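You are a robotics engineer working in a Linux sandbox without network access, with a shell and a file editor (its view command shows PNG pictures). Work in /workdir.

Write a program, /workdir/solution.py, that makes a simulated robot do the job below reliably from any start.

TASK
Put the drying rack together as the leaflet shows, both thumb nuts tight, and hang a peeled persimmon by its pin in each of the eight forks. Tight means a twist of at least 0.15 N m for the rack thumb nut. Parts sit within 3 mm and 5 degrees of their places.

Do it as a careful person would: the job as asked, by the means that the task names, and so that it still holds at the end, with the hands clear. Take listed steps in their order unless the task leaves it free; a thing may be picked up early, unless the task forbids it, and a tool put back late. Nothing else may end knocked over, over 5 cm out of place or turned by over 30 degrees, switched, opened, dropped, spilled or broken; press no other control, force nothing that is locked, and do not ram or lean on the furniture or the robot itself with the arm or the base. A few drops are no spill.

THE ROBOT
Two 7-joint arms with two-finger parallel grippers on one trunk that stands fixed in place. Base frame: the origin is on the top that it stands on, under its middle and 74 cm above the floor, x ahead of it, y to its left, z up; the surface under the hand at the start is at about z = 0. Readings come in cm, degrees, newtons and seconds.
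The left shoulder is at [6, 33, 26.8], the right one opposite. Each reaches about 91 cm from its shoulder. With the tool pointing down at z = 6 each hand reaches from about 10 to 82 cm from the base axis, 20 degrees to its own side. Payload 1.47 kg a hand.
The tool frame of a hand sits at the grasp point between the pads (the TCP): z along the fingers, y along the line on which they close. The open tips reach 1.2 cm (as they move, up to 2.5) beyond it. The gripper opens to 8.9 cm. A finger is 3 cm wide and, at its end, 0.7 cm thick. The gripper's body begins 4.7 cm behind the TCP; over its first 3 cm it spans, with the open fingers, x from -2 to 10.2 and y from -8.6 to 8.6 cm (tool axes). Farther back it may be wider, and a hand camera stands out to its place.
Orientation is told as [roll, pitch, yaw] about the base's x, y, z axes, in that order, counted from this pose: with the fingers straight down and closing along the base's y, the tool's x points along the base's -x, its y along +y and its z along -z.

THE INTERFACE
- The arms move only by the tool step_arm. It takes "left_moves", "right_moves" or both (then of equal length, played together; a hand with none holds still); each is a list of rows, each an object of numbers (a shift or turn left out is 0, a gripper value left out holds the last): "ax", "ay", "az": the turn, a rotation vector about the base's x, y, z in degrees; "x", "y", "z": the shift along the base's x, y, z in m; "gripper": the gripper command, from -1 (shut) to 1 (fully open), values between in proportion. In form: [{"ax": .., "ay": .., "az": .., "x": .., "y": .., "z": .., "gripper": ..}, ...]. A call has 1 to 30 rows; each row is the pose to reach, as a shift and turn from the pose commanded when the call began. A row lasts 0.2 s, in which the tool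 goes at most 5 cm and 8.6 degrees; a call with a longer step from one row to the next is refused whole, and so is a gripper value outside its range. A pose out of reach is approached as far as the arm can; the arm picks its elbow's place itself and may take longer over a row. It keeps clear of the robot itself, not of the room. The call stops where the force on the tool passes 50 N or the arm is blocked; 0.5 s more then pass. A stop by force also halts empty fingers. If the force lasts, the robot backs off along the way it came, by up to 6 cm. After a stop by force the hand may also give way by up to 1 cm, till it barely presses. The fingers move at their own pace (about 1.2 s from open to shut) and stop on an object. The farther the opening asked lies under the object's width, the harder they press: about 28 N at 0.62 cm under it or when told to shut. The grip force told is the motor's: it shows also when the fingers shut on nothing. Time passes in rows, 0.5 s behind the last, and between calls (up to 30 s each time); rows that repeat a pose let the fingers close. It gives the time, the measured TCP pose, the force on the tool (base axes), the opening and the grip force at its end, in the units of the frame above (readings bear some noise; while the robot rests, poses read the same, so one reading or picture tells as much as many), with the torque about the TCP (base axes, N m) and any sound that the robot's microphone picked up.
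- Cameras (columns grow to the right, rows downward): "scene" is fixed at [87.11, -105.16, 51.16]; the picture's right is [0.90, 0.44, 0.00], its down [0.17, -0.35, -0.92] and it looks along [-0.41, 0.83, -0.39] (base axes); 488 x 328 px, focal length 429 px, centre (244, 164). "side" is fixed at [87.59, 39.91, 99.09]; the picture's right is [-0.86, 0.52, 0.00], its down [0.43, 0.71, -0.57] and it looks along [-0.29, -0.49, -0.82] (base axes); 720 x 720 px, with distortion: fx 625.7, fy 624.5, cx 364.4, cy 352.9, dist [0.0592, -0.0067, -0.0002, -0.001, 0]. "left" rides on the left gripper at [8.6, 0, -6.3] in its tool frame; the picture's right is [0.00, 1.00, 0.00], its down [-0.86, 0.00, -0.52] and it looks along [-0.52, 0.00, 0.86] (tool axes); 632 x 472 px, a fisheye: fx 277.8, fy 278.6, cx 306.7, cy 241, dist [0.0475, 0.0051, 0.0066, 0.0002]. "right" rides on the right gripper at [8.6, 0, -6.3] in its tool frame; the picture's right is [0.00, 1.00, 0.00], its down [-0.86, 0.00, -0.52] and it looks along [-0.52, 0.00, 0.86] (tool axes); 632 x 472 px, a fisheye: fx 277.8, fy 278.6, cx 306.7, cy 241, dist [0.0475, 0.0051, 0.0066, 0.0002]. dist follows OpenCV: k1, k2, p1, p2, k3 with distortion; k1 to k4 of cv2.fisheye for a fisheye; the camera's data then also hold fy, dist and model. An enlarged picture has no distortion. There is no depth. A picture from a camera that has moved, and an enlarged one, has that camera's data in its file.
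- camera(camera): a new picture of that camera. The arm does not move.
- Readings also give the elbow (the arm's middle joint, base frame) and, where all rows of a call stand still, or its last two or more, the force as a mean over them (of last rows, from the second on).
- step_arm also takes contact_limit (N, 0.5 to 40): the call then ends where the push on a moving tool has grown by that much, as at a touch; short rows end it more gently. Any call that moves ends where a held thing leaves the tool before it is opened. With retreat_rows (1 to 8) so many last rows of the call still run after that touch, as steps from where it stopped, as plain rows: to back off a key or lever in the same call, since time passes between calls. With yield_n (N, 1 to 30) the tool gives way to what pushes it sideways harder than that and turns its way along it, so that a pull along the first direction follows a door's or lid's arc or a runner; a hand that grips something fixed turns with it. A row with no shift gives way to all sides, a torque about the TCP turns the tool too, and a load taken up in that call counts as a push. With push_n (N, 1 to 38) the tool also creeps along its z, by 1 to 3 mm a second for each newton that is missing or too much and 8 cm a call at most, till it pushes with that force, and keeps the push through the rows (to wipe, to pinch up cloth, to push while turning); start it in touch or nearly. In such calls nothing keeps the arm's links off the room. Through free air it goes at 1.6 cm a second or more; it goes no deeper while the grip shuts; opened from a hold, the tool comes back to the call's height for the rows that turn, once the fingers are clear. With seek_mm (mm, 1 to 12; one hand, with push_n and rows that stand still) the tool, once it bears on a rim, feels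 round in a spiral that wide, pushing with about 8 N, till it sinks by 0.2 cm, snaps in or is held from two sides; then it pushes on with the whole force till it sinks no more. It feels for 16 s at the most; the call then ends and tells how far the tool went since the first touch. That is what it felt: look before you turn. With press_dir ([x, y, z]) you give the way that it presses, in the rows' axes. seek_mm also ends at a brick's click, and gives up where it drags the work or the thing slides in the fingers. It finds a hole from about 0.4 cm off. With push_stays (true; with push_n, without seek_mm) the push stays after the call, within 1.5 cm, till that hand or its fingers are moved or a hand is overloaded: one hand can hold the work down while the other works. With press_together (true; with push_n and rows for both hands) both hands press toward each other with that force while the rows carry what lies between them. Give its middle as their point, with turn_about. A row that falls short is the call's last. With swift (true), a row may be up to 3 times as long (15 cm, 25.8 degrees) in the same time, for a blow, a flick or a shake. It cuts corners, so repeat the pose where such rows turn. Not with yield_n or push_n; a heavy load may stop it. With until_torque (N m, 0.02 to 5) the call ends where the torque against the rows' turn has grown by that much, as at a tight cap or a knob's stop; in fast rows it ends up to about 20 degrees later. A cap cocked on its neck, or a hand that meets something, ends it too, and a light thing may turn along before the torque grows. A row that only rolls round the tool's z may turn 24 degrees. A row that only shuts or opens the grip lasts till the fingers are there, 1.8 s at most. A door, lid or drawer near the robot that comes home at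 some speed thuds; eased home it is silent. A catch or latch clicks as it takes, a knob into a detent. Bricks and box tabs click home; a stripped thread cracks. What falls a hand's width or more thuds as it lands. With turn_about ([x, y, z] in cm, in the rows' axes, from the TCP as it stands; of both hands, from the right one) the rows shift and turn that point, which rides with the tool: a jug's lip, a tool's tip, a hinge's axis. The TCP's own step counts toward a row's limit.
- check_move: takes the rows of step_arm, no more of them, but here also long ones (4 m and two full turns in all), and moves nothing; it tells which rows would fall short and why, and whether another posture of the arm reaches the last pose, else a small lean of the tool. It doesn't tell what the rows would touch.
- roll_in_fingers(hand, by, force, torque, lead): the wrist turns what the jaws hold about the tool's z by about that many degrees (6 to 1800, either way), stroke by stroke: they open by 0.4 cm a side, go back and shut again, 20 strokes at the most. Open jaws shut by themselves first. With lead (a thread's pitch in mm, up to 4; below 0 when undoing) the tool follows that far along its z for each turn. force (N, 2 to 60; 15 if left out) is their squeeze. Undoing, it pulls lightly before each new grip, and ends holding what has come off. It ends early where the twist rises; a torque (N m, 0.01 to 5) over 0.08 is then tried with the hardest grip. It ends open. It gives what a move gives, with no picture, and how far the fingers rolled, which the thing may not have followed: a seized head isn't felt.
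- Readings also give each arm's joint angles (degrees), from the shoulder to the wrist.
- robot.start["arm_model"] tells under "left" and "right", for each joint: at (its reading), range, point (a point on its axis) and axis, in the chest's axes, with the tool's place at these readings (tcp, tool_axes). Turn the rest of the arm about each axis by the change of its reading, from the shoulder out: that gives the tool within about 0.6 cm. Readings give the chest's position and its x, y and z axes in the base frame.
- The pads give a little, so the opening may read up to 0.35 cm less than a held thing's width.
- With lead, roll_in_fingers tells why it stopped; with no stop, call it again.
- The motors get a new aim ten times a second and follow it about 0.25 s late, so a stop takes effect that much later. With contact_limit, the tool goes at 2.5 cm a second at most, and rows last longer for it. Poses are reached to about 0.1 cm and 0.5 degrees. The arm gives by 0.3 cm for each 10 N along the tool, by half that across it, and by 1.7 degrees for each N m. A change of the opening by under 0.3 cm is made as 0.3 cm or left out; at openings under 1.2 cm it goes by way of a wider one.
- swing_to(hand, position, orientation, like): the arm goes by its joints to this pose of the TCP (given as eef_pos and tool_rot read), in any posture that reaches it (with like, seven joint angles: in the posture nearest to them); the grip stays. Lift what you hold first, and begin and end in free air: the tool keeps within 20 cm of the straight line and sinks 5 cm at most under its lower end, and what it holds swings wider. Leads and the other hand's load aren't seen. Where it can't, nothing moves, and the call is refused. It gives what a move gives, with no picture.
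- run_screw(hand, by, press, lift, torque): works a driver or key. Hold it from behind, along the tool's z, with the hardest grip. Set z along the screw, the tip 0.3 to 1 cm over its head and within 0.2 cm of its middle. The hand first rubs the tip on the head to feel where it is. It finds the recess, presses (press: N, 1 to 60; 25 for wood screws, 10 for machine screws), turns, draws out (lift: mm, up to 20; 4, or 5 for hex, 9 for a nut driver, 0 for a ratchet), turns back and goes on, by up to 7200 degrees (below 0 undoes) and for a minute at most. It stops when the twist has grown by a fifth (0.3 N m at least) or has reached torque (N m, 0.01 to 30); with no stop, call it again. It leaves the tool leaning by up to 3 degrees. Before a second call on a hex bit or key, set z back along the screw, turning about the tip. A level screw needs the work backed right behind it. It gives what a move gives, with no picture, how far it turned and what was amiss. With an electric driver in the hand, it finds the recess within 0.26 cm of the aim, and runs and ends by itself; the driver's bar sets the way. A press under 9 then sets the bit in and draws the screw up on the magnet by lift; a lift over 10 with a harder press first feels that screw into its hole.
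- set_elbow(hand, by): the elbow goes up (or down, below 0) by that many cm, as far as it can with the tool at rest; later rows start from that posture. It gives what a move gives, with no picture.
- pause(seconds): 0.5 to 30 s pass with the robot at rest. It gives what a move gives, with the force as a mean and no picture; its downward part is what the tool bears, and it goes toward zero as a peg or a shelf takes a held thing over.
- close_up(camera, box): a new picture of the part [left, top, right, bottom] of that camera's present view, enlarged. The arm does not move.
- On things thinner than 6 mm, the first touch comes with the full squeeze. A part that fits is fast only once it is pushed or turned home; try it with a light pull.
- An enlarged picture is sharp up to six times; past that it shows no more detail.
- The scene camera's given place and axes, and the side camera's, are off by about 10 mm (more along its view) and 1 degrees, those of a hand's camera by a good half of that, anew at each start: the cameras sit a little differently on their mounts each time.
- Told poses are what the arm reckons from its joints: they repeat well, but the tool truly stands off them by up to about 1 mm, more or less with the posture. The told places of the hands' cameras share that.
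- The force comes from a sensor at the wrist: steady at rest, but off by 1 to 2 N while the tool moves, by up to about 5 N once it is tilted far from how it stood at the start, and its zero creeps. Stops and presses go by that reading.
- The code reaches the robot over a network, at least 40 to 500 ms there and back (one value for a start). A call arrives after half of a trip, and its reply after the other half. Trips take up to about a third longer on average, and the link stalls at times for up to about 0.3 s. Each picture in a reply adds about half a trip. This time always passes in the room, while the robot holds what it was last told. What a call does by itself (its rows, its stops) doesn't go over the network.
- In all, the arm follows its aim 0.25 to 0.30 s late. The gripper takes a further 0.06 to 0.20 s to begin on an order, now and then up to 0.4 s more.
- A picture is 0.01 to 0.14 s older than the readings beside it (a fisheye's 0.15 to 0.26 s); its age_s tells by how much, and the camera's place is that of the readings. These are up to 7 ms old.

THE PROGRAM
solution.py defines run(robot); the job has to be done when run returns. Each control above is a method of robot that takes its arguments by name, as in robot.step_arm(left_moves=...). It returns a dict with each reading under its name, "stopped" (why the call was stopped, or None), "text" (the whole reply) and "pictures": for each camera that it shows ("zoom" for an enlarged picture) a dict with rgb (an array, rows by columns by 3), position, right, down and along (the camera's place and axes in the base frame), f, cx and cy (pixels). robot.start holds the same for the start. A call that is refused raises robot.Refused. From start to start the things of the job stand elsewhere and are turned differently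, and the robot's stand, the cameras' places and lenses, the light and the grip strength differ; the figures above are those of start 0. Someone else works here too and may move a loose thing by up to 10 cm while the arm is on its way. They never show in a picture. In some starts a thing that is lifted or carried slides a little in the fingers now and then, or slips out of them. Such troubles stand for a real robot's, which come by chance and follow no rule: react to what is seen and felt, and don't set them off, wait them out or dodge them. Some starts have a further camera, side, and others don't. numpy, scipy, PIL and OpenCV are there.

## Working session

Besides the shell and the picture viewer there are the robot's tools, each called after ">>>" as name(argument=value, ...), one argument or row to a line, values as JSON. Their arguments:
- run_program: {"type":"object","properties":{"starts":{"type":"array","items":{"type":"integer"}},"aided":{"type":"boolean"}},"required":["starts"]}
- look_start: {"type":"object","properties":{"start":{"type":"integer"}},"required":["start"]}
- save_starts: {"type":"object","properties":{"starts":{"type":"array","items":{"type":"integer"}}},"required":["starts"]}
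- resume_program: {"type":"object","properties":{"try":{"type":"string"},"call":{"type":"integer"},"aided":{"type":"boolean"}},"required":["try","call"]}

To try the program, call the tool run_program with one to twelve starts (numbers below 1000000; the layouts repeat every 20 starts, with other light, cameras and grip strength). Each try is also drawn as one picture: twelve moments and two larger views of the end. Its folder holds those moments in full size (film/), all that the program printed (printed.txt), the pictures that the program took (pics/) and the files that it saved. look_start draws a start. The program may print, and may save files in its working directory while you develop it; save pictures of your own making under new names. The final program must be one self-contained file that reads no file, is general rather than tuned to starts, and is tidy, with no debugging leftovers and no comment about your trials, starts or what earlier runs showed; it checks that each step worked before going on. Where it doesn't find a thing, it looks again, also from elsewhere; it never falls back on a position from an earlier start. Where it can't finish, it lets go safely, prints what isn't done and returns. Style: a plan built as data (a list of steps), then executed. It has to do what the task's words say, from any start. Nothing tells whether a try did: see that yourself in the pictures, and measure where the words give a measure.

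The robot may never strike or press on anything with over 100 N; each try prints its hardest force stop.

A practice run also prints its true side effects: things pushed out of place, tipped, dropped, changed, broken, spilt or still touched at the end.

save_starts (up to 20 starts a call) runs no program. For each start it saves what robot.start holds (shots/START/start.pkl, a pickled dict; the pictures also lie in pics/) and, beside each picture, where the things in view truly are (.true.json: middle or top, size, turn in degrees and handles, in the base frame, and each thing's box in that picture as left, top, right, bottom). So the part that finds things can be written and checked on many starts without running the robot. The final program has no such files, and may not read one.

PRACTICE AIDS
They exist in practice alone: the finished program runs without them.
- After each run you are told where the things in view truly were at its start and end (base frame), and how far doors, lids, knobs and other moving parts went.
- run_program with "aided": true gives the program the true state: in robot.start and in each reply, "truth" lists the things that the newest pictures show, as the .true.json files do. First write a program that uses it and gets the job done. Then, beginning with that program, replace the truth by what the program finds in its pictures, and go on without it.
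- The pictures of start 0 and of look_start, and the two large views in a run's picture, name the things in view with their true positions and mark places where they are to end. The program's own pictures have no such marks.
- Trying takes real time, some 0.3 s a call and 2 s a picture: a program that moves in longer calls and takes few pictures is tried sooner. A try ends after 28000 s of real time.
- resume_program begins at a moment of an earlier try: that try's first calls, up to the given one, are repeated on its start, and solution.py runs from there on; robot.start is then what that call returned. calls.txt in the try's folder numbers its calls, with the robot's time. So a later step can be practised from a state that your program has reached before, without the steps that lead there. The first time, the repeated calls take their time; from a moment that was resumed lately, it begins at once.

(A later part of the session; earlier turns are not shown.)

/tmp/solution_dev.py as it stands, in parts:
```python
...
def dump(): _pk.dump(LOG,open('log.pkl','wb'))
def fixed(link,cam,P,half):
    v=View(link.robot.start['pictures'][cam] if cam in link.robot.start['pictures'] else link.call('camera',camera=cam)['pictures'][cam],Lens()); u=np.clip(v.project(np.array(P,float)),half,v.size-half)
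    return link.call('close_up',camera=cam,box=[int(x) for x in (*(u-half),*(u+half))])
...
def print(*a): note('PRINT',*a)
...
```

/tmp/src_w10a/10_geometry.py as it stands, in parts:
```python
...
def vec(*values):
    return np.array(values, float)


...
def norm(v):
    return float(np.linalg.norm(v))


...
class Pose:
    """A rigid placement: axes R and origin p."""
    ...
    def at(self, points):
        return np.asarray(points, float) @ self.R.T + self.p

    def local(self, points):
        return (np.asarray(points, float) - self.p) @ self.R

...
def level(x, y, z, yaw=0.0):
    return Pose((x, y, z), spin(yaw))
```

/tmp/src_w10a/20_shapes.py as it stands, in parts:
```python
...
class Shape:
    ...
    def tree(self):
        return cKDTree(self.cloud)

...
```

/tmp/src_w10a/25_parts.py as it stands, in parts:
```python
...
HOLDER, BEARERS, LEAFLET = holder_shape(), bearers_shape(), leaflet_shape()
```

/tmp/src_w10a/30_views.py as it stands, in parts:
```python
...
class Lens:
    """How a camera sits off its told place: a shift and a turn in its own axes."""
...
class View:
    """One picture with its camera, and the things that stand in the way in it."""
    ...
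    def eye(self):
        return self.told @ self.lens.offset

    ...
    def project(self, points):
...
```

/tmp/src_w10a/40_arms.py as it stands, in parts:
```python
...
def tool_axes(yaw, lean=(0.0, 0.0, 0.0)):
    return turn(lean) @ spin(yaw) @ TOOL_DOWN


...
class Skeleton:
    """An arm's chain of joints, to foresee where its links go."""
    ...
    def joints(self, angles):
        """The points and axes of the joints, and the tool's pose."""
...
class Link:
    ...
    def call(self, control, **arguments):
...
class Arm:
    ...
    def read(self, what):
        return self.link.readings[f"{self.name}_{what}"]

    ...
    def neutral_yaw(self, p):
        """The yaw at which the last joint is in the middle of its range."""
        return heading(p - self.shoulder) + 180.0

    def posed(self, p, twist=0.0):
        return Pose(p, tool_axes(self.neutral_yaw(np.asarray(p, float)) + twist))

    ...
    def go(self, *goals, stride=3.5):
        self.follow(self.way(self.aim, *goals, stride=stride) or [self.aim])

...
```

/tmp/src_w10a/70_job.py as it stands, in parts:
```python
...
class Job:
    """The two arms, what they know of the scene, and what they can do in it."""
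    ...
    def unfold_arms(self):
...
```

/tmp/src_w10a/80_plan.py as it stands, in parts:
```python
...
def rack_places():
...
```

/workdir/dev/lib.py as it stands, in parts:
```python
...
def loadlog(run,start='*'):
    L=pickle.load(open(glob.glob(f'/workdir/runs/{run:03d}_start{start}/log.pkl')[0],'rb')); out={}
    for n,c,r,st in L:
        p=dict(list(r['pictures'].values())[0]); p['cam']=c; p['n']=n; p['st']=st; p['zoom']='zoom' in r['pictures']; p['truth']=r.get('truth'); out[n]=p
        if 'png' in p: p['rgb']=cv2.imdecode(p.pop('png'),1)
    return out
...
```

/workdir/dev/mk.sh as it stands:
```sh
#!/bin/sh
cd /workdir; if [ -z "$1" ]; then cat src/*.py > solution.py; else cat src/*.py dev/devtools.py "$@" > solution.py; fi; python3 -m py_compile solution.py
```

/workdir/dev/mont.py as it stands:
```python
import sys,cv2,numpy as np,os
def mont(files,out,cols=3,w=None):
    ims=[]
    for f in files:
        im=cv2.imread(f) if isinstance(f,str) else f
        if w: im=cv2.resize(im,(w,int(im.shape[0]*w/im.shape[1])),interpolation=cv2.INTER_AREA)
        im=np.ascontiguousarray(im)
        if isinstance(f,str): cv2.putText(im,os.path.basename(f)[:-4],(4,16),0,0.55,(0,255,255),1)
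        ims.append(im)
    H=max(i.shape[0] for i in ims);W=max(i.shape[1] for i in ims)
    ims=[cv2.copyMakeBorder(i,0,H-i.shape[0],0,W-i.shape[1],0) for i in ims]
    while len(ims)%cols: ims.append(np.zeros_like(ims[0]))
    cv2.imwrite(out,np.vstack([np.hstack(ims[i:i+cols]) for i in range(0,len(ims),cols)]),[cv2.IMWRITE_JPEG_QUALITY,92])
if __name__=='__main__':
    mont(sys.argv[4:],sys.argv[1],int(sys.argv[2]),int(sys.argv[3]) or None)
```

```bash
cd /workdir; cat runs/047_start2009/log.txt runs/047_start2000/log.txt | cut -c1-220
```

```text
11 None ['drying rack base', 'rack post', 'rack post', 'fork rail', 'peeled persimmon', 'peeled persimmon', 'peeled persimmon', 'peeled persimmon', 'peeled persimmon', 'peeled persimmon', 'peeled persimmon', 'peeled pers
28 20.0 (np.float64(8.47), np.int64(0), np.int64(3), array([ 11.72, -31.41,  32.16])) [15. 48. 10. 52. -7. 81.  3.] err [-0.07  0.04 -0.07] leaf None
30 22.0 (np.float64(8.42), np.int64(0), np.int64(3), array([ 11.69, -31.23,  32.14])) [17. 48. 10. 52. -8. 81.  3.] err [-0.03  0.04 -0.05] leaf None
33 26.0 (np.float64(8.48), np.int64(0), np.int64(3), array([ 11.52, -30.92,  32.2 ])) [20. 48. 11. 53. -8. 80.  3.] err [-0.08 -0.01  0.  ] leaf None
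35 28.0 (np.float64(8.47), np.int64(0), np.int64(3), array([ 11.47, -30.76,  32.19])) [22. 48. 12. 53. -8. 80.  4.] err [-0.05  0.01 -0.01] leaf None
37 30.0 (np.float64(8.46), np.int64(0), np.int64(3), array([ 11.4 , -30.58,  32.18])) [24. 48. 12. 52. -9. 80.  4.] err [-0.02  0.02  0.02] leaf None
49    [step_arm] the right upper arm leant on something, up to 22 N
50    [step_arm] the right upper arm leant on something, up to 21 N
51    [step_arm] the right upper arm leant on something, up to 14 N
52 -6.0 (np.float64(8.47), np.int64(0), np.int64(3), array([ 12.45, -33.36,  31.51])) [-3. 54. -7. 41.  6. 85. -2.] err [-0.05  0.01 -0.04] leaf None
53    [step_arm] the right upper arm leant on something, up to 13 N
54 -4.0 (np.float64(8.34), np.int64(0), np.int64(3), array([ 12.47, -33.15,  31.5 ])) [-2. 54. -7. 41.  6. 85. -2.] err [-0.05 -0.03 -0.02] leaf None
55    [step_arm] the right upper arm leant on something, up to 7 N
56 -2.0 (np.float64(8.25), np.int64(0), np.int64(3), array([ 12.45, -32.94,  31.52])) [ 0. 54. -6. 41.  5. 85. -2.] err [-0.06  0.04 -0.02] leaf None
57    [step_arm] the right upper arm leant on something, up to 4 N
58 0.0 (np.float64(8.14), np.int64(0), np.int64(3), array([ 12.46, -32.74,  31.51])) [ 2. 54. -6. 41.  5. 85. -2.] err [-0.06  0.02 -0.04] leaf None
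60 2.0 (np.float64(8.03), np.int64(0), np.int64(3), array([ 12.45, -32.53,  31.5 ])) [ 4. 54. -5. 41.  4. 85. -2.] err [-0.03  0.02 -0.06] leaf None
62 4.0 (np.float64(7.94), np.int64(0), np.int64(4), array([ 14.58, -32.1 ,  33.06])) [ 6. 54. -5. 41.  4. 85. -1.] err [-0.04  0.07 -0.01] leaf None
64 6.0 (np.float64(7.84), np.int64(0), np.int64(4), array([ 14.55, -31.83,  33.06])) [ 8. 54. -4. 41.  4. 85. -1.] err [-0.05  0.06  0.  ] leaf None
66 8.0 (np.float64(7.79), np.int64(0), np.int64(4), array([ 14.47, -31.55,  33.11])) [10. 54. -4. 42.  3. 85. -1.] err [-0.07  0.09 -0.04] leaf None
68 10.0 (np.float64(7.64), np.int64(0), np.int64(4), array([ 14.46, -31.28,  33.05])) [11. 54. -3. 41.  3. 85. -1.] err [ 0.    0.07 -0.07] leaf None
70 12.0 (np.float64(7.58), np.int64(0), np.int64(4), array([ 14.41, -31.01,  33.05])) [13. 54. -3. 41.  2. 85. -1.] err [-0.01  0.05 -0.03] leaf None
72 14.0 (np.float64(7.51), np.int64(0), np.int64(4), array([ 14.35, -30.75,  33.03])) [15. 54. -2. 41.  2. 85. -1.] err [-0.03  0.04 -0.09] leaf None
74 16.0 (np.float64(7.46), np.int64(0), np.int64(4), array([ 14.27, -30.47,  33.03])) [17. 54. -2. 40.  2. 85. -0.] err [-0.02  0.06 -0.08] leaf None
76 18.0 (np.float64(7.48), np.int64(0), np.int64(4), array([ 14.17, -30.24,  33.06])) [19. 54. -2. 41.  1. 85. -0.] err [-0.05  0.06 -0.11] leaf None
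78 20.0 (np.float64(7.45), np.int64(0), np.int64(4), array([ 14.09, -29.98,  33.05])) [20. 54. -1. 41.  1. 85. -0.] err [ 0.01 -0.01 -0.09] leaf None
80 22.0 (np.float64(7.48), np.int64(0), np.int64(4), array([ 13.97, -29.73,  33.08])) [22. 54. -1. 41.  1. 85. -0.] err [-0.05  0.01 -0.06] leaf None
82 24.0 (np.float64(7.52), np.int64(0), np.int64(4), array([ 13.86, -29.49,  33.09])) [24. 54. -0. 41.  0. 85. -0.] err [-0.07 -0.05 -0.04] leaf None
84 26.0 (np.float64(7.53), np.int64(0), np.int64(4), array([ 13.75, -29.22,  33.08])) [26. 54.  0. 41. -0. 85.  0.] err [-0.06  0.02 -0.06] leaf None
86 28.0 (np.float64(7.58), np.int64(0), np.int64(4), array([ 13.62, -28.97,  33.08])) [28. 54.  1. 41. -0. 85.  0.] err [-0.05  0.05 -0.06] leaf None
88 30.0 (np.float64(7.63), np.int64(0), np.int64(4), array([ 13.49, -28.73,  33.08])) [30. 54.  1. 41. -1. 85.  0.] err [-0.08  0.05 -0.07] leaf None
90 32.0 (np.float64(7.7), np.int64(0), np.int64(4), array([ 13.35, -28.5 ,  33.08])) [31. 54.  2. 41. -1. 85.  0.] err [-0.05  0.03 -0.08] leaf None
92 34.0 (np.float64(7.81), np.int64(0), np.int64(4), array([ 13.19, -28.26,  33.09])) [33. 54.  2. 41. -2. 85.  1.] err [-0.05  0.   -0.08] leaf None
94 36.0 (np.float64(7.85), np.int64(0), np.int64(4), array([ 13.06, -28.02,  33.05])) [35. 54.  2. 41. -2. 85.  1.] err [-0.04  0.02 -0.02] leaf None
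96 38.0 (np.float64(7.96), np.int64(0), np.int64(3), array([ 11.18, -29.1 ,  31.49])) [37. 54.  3. 41. -2. 85.  1.] err [-0.05  0.02 -0.02] leaf None
98 40.0 (np.float64(8.04), np.int64(0), np.int64(3), array([ 11.05, -28.94,  31.49])) [39. 54.  3. 41. -3. 85.  1.] err [-0.05  0.04 -0.08] leaf None
100 42.0 (np.float64(8.15), np.int64(0), np.int64(3), array([ 10.92, -28.77,  31.49])) [41. 54.  4. 41. -3. 85.  1.] err [-0.03  0.06 -0.1 ] leaf None
102 44.0 (np.float64(8.25), np.int64(0), np.int64(3), array([ 10.78, -28.62,  31.49])) [42. 54.  4. 41. -3. 85.  1.] err [-0.02  0.04 -0.03] leaf None
104 46.0 (np.float64(8.36), np.int64(0), np.int64(3), array([ 10.64, -28.46,  31.48])) [44. 54.  4. 41. -4. 85.  1.] err [-0.06  0.06 -0.05] leaf None
106 48.0 (np.float64(8.47), np.int64(0), np.int64(3), array([ 10.5 , -28.31,  31.46])) [46. 54.  5. 40. -4. 85.  1.] err [-0.01  0.07 -0.05] leaf None
11 None ['drying rack base', 'rack post', 'rack post', 'fork rail', 'peeled persimmon', 'peeled persimmon', 'peeled persimmon', 'peeled persimmon', 'peeled persimmon', 'peeled persimmon', 'peeled persimmon', 'peeled pers
```

```bash
cd /workdir; cat > dev/gap2.py <<'E'
def run(robot):
    job=Job(robot,rack_places()); job.unfold_arms(); a,b=job.arms
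    a.go(a.posed([68,-33,20]))
    for cam in ('scene','side'): fixed(job.link,cam,[18,-30,38],75)
    b.go(b.posed([40,10,45]))
    g=Pose([30,0,48],tool_axes(b.neutral_yaw(vec(30,0,48)),(-35,20,0)))
    b.go(g); job.link.call('camera',camera='left')
    fixed(job.link,'scene',[18,30,38],75)
    dump()
E
dev/mk.sh dev/gap2.py; cat dev/lib.py | head -40
```

```text
import glob,pickle,sys,os
sys.path.insert(0,'/workdir/dev')
for _f in sorted(glob.glob('/workdir/src/*.py')):
    exec(compile(open(_f).read(),_f,'exec'))
from mont import mont
np.set_printoptions(suppress=True,precision=3,linewidth=200)
def loadlog(run,start='*'):
    L=pickle.load(open(glob.glob(f'/workdir/runs/{run:03d}_start{start}/log.pkl')[0],'rb')); out={}
    for n,c,r,st in L:
        p=dict(list(r['pictures'].values())[0]); p['cam']=c; p['n']=n; p['st']=st; p['zoom']='zoom' in r['pictures']; p['truth']=r.get('truth'); out[n]=p
        if 'png' in p: p['rgb']=cv2.imdecode(p.pop('png'),1)
    return out
def draw(view,items,im=None,sc=1):
    if im is None: im=cv2.resize(view.rgb[:,:,::-1],None,fx=sc,fy=sc,interpolation=cv2.INTER_CUBIC).copy()
    for shape,pose in items:
        i=shape.visible(pose.local(view.eye.p)); P=pose.at(shape.points[i]); P=P[view.clear(P)]
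        for u in (view.project(P)+0.5)*sc-0.5: cv2.circle(im,(int(round(u[0]*16)),int(round(u[1]*16))),14,(255,255,0),-1,cv2.LINE_AA,4)
    return im
def paramfit(build,par,free,pose,V,spans=(0.3,0.2,0.12,0.1),dof=(0,1,5)):
    from scipy.optimize import least_squares
    from scipy.spatial import cKDTree
    par=dict(par)
    for span in spans:
        s=build(**par); T=cKDTree(s.points); S=[]
        for v in V:
            p,n,w=Traces(v,s,pose,span).planes()
            if len(p): S.append((v,T.query(p)[1],n,w))
        D=[]
        for k in free:
            for e in (1e-4,-1e-4):
                q=build(**{**par,k:par[k]+e})
                if len(q.points)==len(s.points): D.append((q.points-s.points)/e); break
        D=np.array(D)
        def tw(x):
            t=np.zeros(6); t[list(dof)]=x[:len(dof)]; return t
        def res(x):
            P=pose.nudged(tw(x)).at(s.points+np.tensordot(x[len(dof):],D,1))
            return np.concatenate([(v.eye.local(P[i])*n).sum(1)*np.sqrt(w) for v,i,n,w in S]+[x*0.01])
        r=least_squares(res,np.zeros(len(dof)+len(free)),loss='cauchy',f_scale=0.025)
        pose=pose.nudged(tw(r.x))
```

>>> run_program(
  starts=[0],
  aided=true,
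)

```text
start 0: the program ran to its end; ended at 34 s after 17 calls; force stops 0; side effects: none; picture: runs/048_start0/film.png
truly, at the start (base frame, cm): drying rack base middle [49.8, -7.7, 2.4], turned 82.0 degrees; rack post middle [41.5, -42.5, 7.1], turned 90.0 degrees; rack post middle [41.5, -33.5, 7.1], turned 90.0 degrees; fork rail middle [58.3, 27.8, 2.3], turned -5.0 degrees; peeled persimmon middle [62.5, -46.2, 3.8], turned 90.0 degrees; peeled persimmon middle [62.5, -38.0, 3.8], turned 127.0 degrees; peeled persimmon middle [62.5, -29.8, 3.8], turned 164.0 degrees; peeled persimmon middle [53.5, -46.2, 3.8], turned -159.0 degrees; peeled persimmon middle [53.5, -38.0, 3.8], turned -122.0 degrees; peeled persimmon middle [53.5, -29.8, 3.8], turned -85.0 degrees; peeled persimmon middle [63.8, 16.4, 3.8], turned -89.0 degrees; peeled persimmon middle [54.9, 15.0, 3.8], turned -10.0 degrees; rack thumb nut middle [47.3, 17.4, 1.5], turned 8.0 degrees; rack thumb nut middle [42.1, 11.0, 1.5], turned -29.0 degrees; drying rack leaflet middle [23.7, 2.9, 13.3], turned 89.0 degrees; fork rail tray middle [52.8, 22.0, 0.8], turned 91.0 degrees
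truly, at the end (base frame, cm): drying rack base middle [49.8, -7.7, 2.4], turned 82.0 degrees; rack post middle [41.5, -42.5, 7.1], turned 90.0 degrees; rack post middle [41.5, -33.5, 7.1], turned 90.0 degrees; fork rail middle [58.3, 27.8, 2.3], turned -5.0 degrees; peeled persimmon middle [62.5, -46.2, 3.8], turned 90.0 degrees; peeled persimmon middle [62.5, -38.0, 3.8], turned 127.0 degrees; peeled persimmon middle [62.5, -29.8, 3.8], turned 164.0 degrees; peeled persimmon middle [53.5, -46.2, 3.8], turned -159.0 degrees; peeled persimmon middle [53.5, -38.0, 3.8], turned -122.0 degrees; peeled persimmon middle [53.5, -29.8, 3.8], turned -85.0 degrees; peeled persimmon middle [63.8, 16.4, 3.8], turned -89.0 degrees; peeled persimmon middle [54.9, 15.0, 3.8], turned -10.0 degrees; rack thumb nut middle [47.3, 17.4, 1.5], turned 8.0 degrees; rack thumb nut middle [42.1, 11.0, 1.5], turned -29.0 degrees; persimmon tray middle [52.5, -38.0, 1.3], turned 90.0 degrees; drying rack leaflet middle [23.7, 2.9, 13.3], turned 89.0 degrees
```

```bash
cd /workdir; cat > /tmp/o1.py <<'E'
exec(open('/workdir/dev/lib.py').read())
L=loadlog(48); st=pickle.load(open('/workdir/shots/0/start.pkl','rb'))
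sk=Skeleton(st,'right'); ims=[]
for n,p in L.items():
    print(n,p['cam'],p['zoom'],p['rgb'].shape,p['st']['right_joint angles'])
    v=View(p,Lens()); im=np.ascontiguousarray(p['rgb'][:,:,::-1])
    P,A,T=sk.joints(np.array(p['st']['right_joint angles']))
    u=A[2]*np.sign(A[2]@(P[3]-P[1])); lat=A[1]*np.sign(A[1][1])
    print(P[:4].round(1),A[:4].round(2))
    for al,la,col in [(0,0,(255,0,0)),(0,8,(0,0,255)),(8,8,(0,0,255)),(16,0,(255,0,0)),(24,0,(255,0,0))]:
        c=P[1]+al*u+la*lat; q=v.project(c[None])[0]; r=5*v.focal[0]/norm(c-v.eye.p)
        cv2.circle(im,(int(q[0]),int(q[1])),int(r),col,1,cv2.LINE_AA); cv2.circle(im,(int(q[0]),int(q[1])),2,col,-1)
    cv2.imwrite(f'/tmp/o1_{n}.png',im); ims.append(f'/tmp/o1_{n}.png')
os.system('python3 /workdir/dev/mont.py /tmp/o1.png 2 620 '+' '.join(ims))
E
python3 /tmp/o1.py
```

```text
12 scene True (328, 488, 3) [-4.6, 31.3, 6.5, 78.9, -3.8, 70.2, 2.0]
[[  6.  -33.   26.8]
 [  6.  -33.   26.8]
 [ 21.2 -34.2  51.8]
 [ 25.7 -34.   49.1]] [[ 0.    0.    1.  ]
 [ 0.08  1.    0.  ]
 [ 0.52 -0.04  0.85]
 [-0.02  1.    0.06]]
13 side True (720, 720, 3) [-4.6, 31.3, 6.5, 78.9, -3.8, 70.2, 2.0]
[[  6.  -33.   26.8]
 [  6.  -33.   26.8]
 [ 21.2 -34.2  51.8]
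 [ 25.7 -34.   49.1]] [[ 0.    0.    1.  ]
 [ 0.08  1.    0.  ]
 [ 0.52 -0.04  0.85]
 [-0.02  1.    0.06]]
16 left False (472, 632, 3) [-4.7, 31.2, 6.5, 79.0, -3.8, 70.1, 2.0]
[[  6.  -33.   26.8]
 [  6.  -33.   26.8]
 [ 21.1 -34.2  51.9]
 [ 25.6 -34.   49.2]] [[ 0.    0.    1.  ]
 [ 0.08  1.    0.  ]
 [ 0.52 -0.04  0.86]
 [-0.02  1.    0.06]]
17 scene True (328, 488, 3) [-4.7, 31.2, 6.5, 79.0, -3.8, 70.1, 2.0]
[[  6.  -33.   26.8]
 [  6.  -33.   26.8]
 [ 21.1 -34.2  51.9]
 [ 25.6 -34.   49.2]] [[ 0.    0.    1.  ]
 [ 0.08  1.    0.  ]
 [ 0.52 -0.04  0.86]
 [-0.02  1.    0.06]]
```

View /tmp/o1.png

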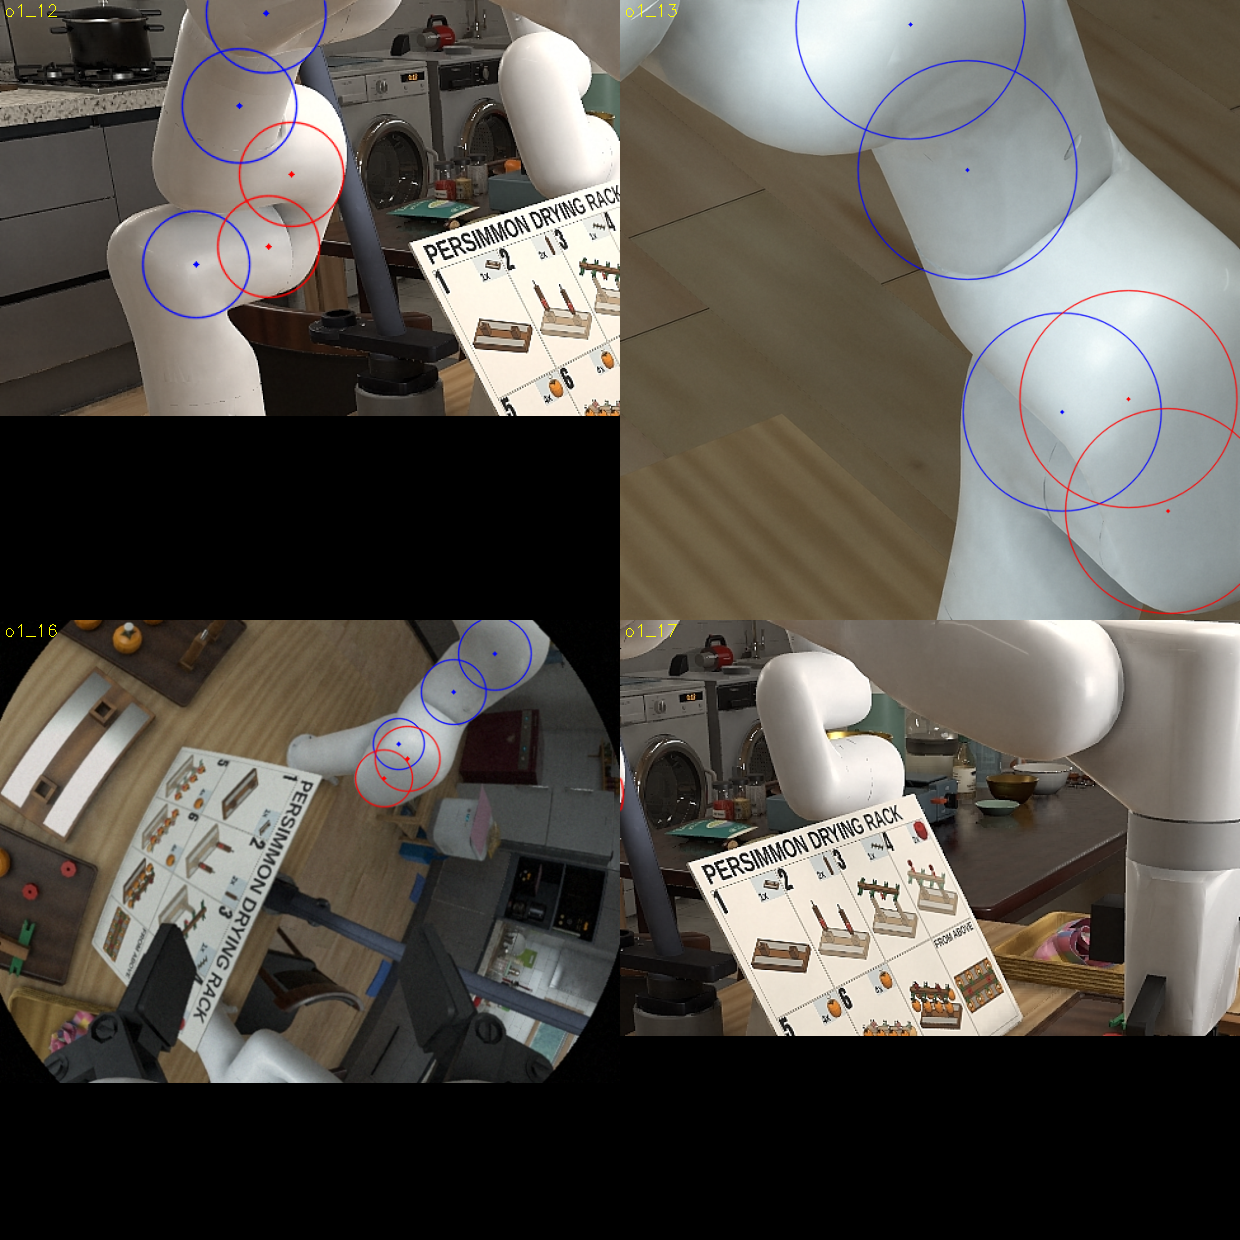

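```bash
cd /workdir; grep -n "leaflet_front" -A2 src/25_parts.py | head -5; cat > /tmp/o2.py <<'E'
exec(open('/workdir/dev/lib.py').read())
st=pickle.load(open('/workdir/shots/0/start.pkl','rb')); sk=Skeleton(st,'right')
Lf=level(23.6,-7.9,0,87)
C=Lf.at(LEAFLET.cloud); print(C[C[:,2]>26].min(0),C[C[:,2]>26].max(0),C.min(0))
def g(q1,q2,L=Lf):
    P,A,T=sk.joints(np.array([q1,q2,0,40,0,80,0.]))
    u=A[2]; lat=A[1]; out=[]
    for la in (0,4,8,10):
        pts=np.array([P[1]+al*u+la*lat for al in np.arange(0,12.6,0.5)]); D=LEAFLET.tree.query(L.local(pts))[0]; out.append((round(D.min(),2),D.argmin()/2))
    return out
for q in [(-7,54),(-3,54),(-2,54),(0,54),(2,54),(6,54),(15,54),(15,56),(18,62),(-7,48),(-12,48),(0,48),(-20,30),(-46,-15)]: print(q,[(float(a),float(b)) for a,b in g(*q)])
E
python3 /tmp/o2.py
```

```text
87:def leaflet_front(z):
88-    """The leaflet leans back from its lower edge."""
89-    return -10.15 + z / math.tan(math.radians(60.0))
--
94:    sheet = [vec(x, leaflet_front(z), z) for x, z in ((-21, 0.6), (21, 0.6), (21, 26.5), (-21, 26.5))]
[ 17.358 -28.602  26.5  ] [19.556 13.341 26.5  ] [ 12.864 -29.384   0.   ]
(-7, 54) [(8.7, 8.5), (6.77, 8.5), (6.93, 8.5), (7.21, 8.0)]
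(-3, 54) [(8.4, 9.0), (6.84, 9.0), (7.42, 9.0), (7.59, 8.5)]
(-2, 54) [(8.33, 9.0), (6.86, 9.0), (7.54, 9.0), (7.69, 9.0)]
(0, 54) [(8.18, 9.0), (6.92, 9.0), (7.8, 9.0), (7.9, 9.0)]
(2, 54) [(8.05, 9.0), (7.0, 9.0), (8.02, 9.5), (8.13, 9.5)]
(6, 54) [(7.82, 9.5), (7.2, 9.5), (8.38, 9.5), (8.56, 10.0)]
(15, 54) [(7.47, 9.5), (7.83, 9.5), (9.3, 11.0), (9.67, 11.5)]
(15, 56) [(7.13, 10.0), (7.52, 10.0), (8.92, 11.0), (9.28, 11.5)]
(18, 62) [(6.0, 10.5), (6.84, 10.5), (8.0, 12.5), (8.39, 12.5)]
(-7, 48) [(9.36, 8.0), (7.61, 8.0), (7.75, 8.0), (8.02, 7.5)]
(-12, 48) [(9.68, 7.5), (7.52, 7.5), (7.17, 7.5), (7.45, 6.5)]
(0, 48) [(8.96, 8.0), (7.83, 8.0), (8.62, 8.0), (8.82, 8.5)]
(-20, 30) [(11.37, 4.5), (9.02, 4.5), (8.09, 4.5), (8.01, 3.5)]
(-46, -15) [(12.1, 0.0), (8.62, 0.0), (5.72, 0.0), (4.8, 0.0)]
```

```bash
cd /workdir; sed -n 1,95p src/10_geometry.py; sed -n 84,105p src/25_parts.py; cat dev/ed.py
```

```text
# ------------------------------------------------------------------ geometry

UP = np.array([0.0, 0.0, 1.0])
TOOL_DOWN = np.diag([-1.0, 1.0, -1.0])


def vec(*values):
    return np.array(values, float)


def unit(v):
    v = np.asarray(v, float)
    return v / (np.linalg.norm(v, axis=-1, keepdims=True) + 1e-12)


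def norm(v):
    return float(np.linalg.norm(v))


def wrap(angle, period=360.0):
    return (angle + period / 2) % period - period / 2


def turn(rotvec):
    """Rotation matrix of a rotation vector in degrees."""
    return Rotation.from_rotvec(np.asarray(rotvec, float), degrees=True).as_matrix()


def rotvec_of(matrix):
    return Rotation.from_matrix(matrix).as_rotvec(degrees=True)


def spin(angle):
    return turn([0.0, 0.0, angle])


def heading(v):
    return math.degrees(math.atan2(v[1], v[0]))


def bearing(angle):
    return vec(math.cos(math.radians(angle)), math.sin(math.radians(angle)), 0.0)


def between(a, b):
    """Rotation vector of the shortest turn that takes direction a to direction b."""
    axis = np.cross(a, b)
    angle = math.degrees(math.atan2(norm(axis), float(np.dot(a, b))))
    if norm(axis) < 1e-9:
        axis = np.cross(a, [0.6, 0.8, 0.0])
    return unit(axis) * angle


class Pose:
    """A rigid placement: axes R and origin p."""

    def __init__(self, p=(0.0, 0.0, 0.0), R=None):
        self.p = np.array(p, float)
        self.R = np.eye(3) if R is None else np.array(R, float)

    def __matmul__(self, other):
        return Pose(self.at(other.p), self.R @ other.R)

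    def inverse(self):
        return Pose(-self.R.T @ self.p, self.R.T)

    def at(self, points):
        return np.asarray(points, float) @ self.R.T + self.p

    def local(self, points):
        return (np.asarray(points, float) - self.p) @ self.R

    def shifted(self, shift):
        return Pose(self.p + shift, self.R)

    def nudged(self, twist):
        """Shifted by twist[:3] and turned about its own origin by twist[3:]."""
        return Pose(self.p + twist[:3], turn(twist[3:]) @ self.R)

    def offset_from(self, other):
        return np.concatenate([self.p - other.p, rotvec_of(self.R @ other.R.T)])

    @property
    def yaw(self):
        return heading(self.R[:, 0])

    @property
    def tilt(self):
        return math.degrees(math.acos(float(np.clip(self.R[2, 2], -1.0, 1.0))))


def level(x, y, z, yaw=0.0):
    return Pose((x, y, z), spin(yaw))


    return shape.done()


def leaflet_front(z):
    """The leaflet leans back from its lower edge."""
    return -10.15 + z / math.tan(math.radians(60.0))


def leaflet_shape():
    shape = Shape(1.0, 1.0)
    sheet = [vec(x, leaflet_front(z), z) for x, z in ((-21, 0.6), (21, 0.6), (21, 26.5), (-21, 26.5))]
    shape.block(sheet + [vec(x, y, 0.0) for x in (-21, 21) for y in (-9.6, 9.65)])
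    face = unit(np.cross(sheet[1] - sheet[0], sheet[2] - sheet[1]))
    for a, b in zip(sheet[-1:] + sheet[:2], sheet[:3]):
        shape.edge(a, b, face, face)
    return shape.done()


BASE, POST, RAIL, NUT, FRUIT = base_shape(), post_shape(), rail_shape(), nut_shape(), fruit_shape()
TRAY, TRAY_OUTLINE = tray_shape(0.8), tray_shape(0.5)
HOLDER, BEARERS, LEAFLET = holder_shape(), bearers_shape(), leaflet_shape()

def sub(f,a,b,n=1):
    f='/workdir/src/'+f if '/' not in f else f
    s=open(f).read(); assert s.count(a)>=1,(f,a); open(f,'w').write(s.replace(a,b) if n==0 else s.replace(a,b,n))
def between_(f,a,b,new):
    f='/workdir/src/'+f if '/' not in f else f
    s=open(f).read(); i=s.index(a); j=s.index(b,i) if b else len(s); open(f,'w').write(s[:i]+new+s[j:])
```

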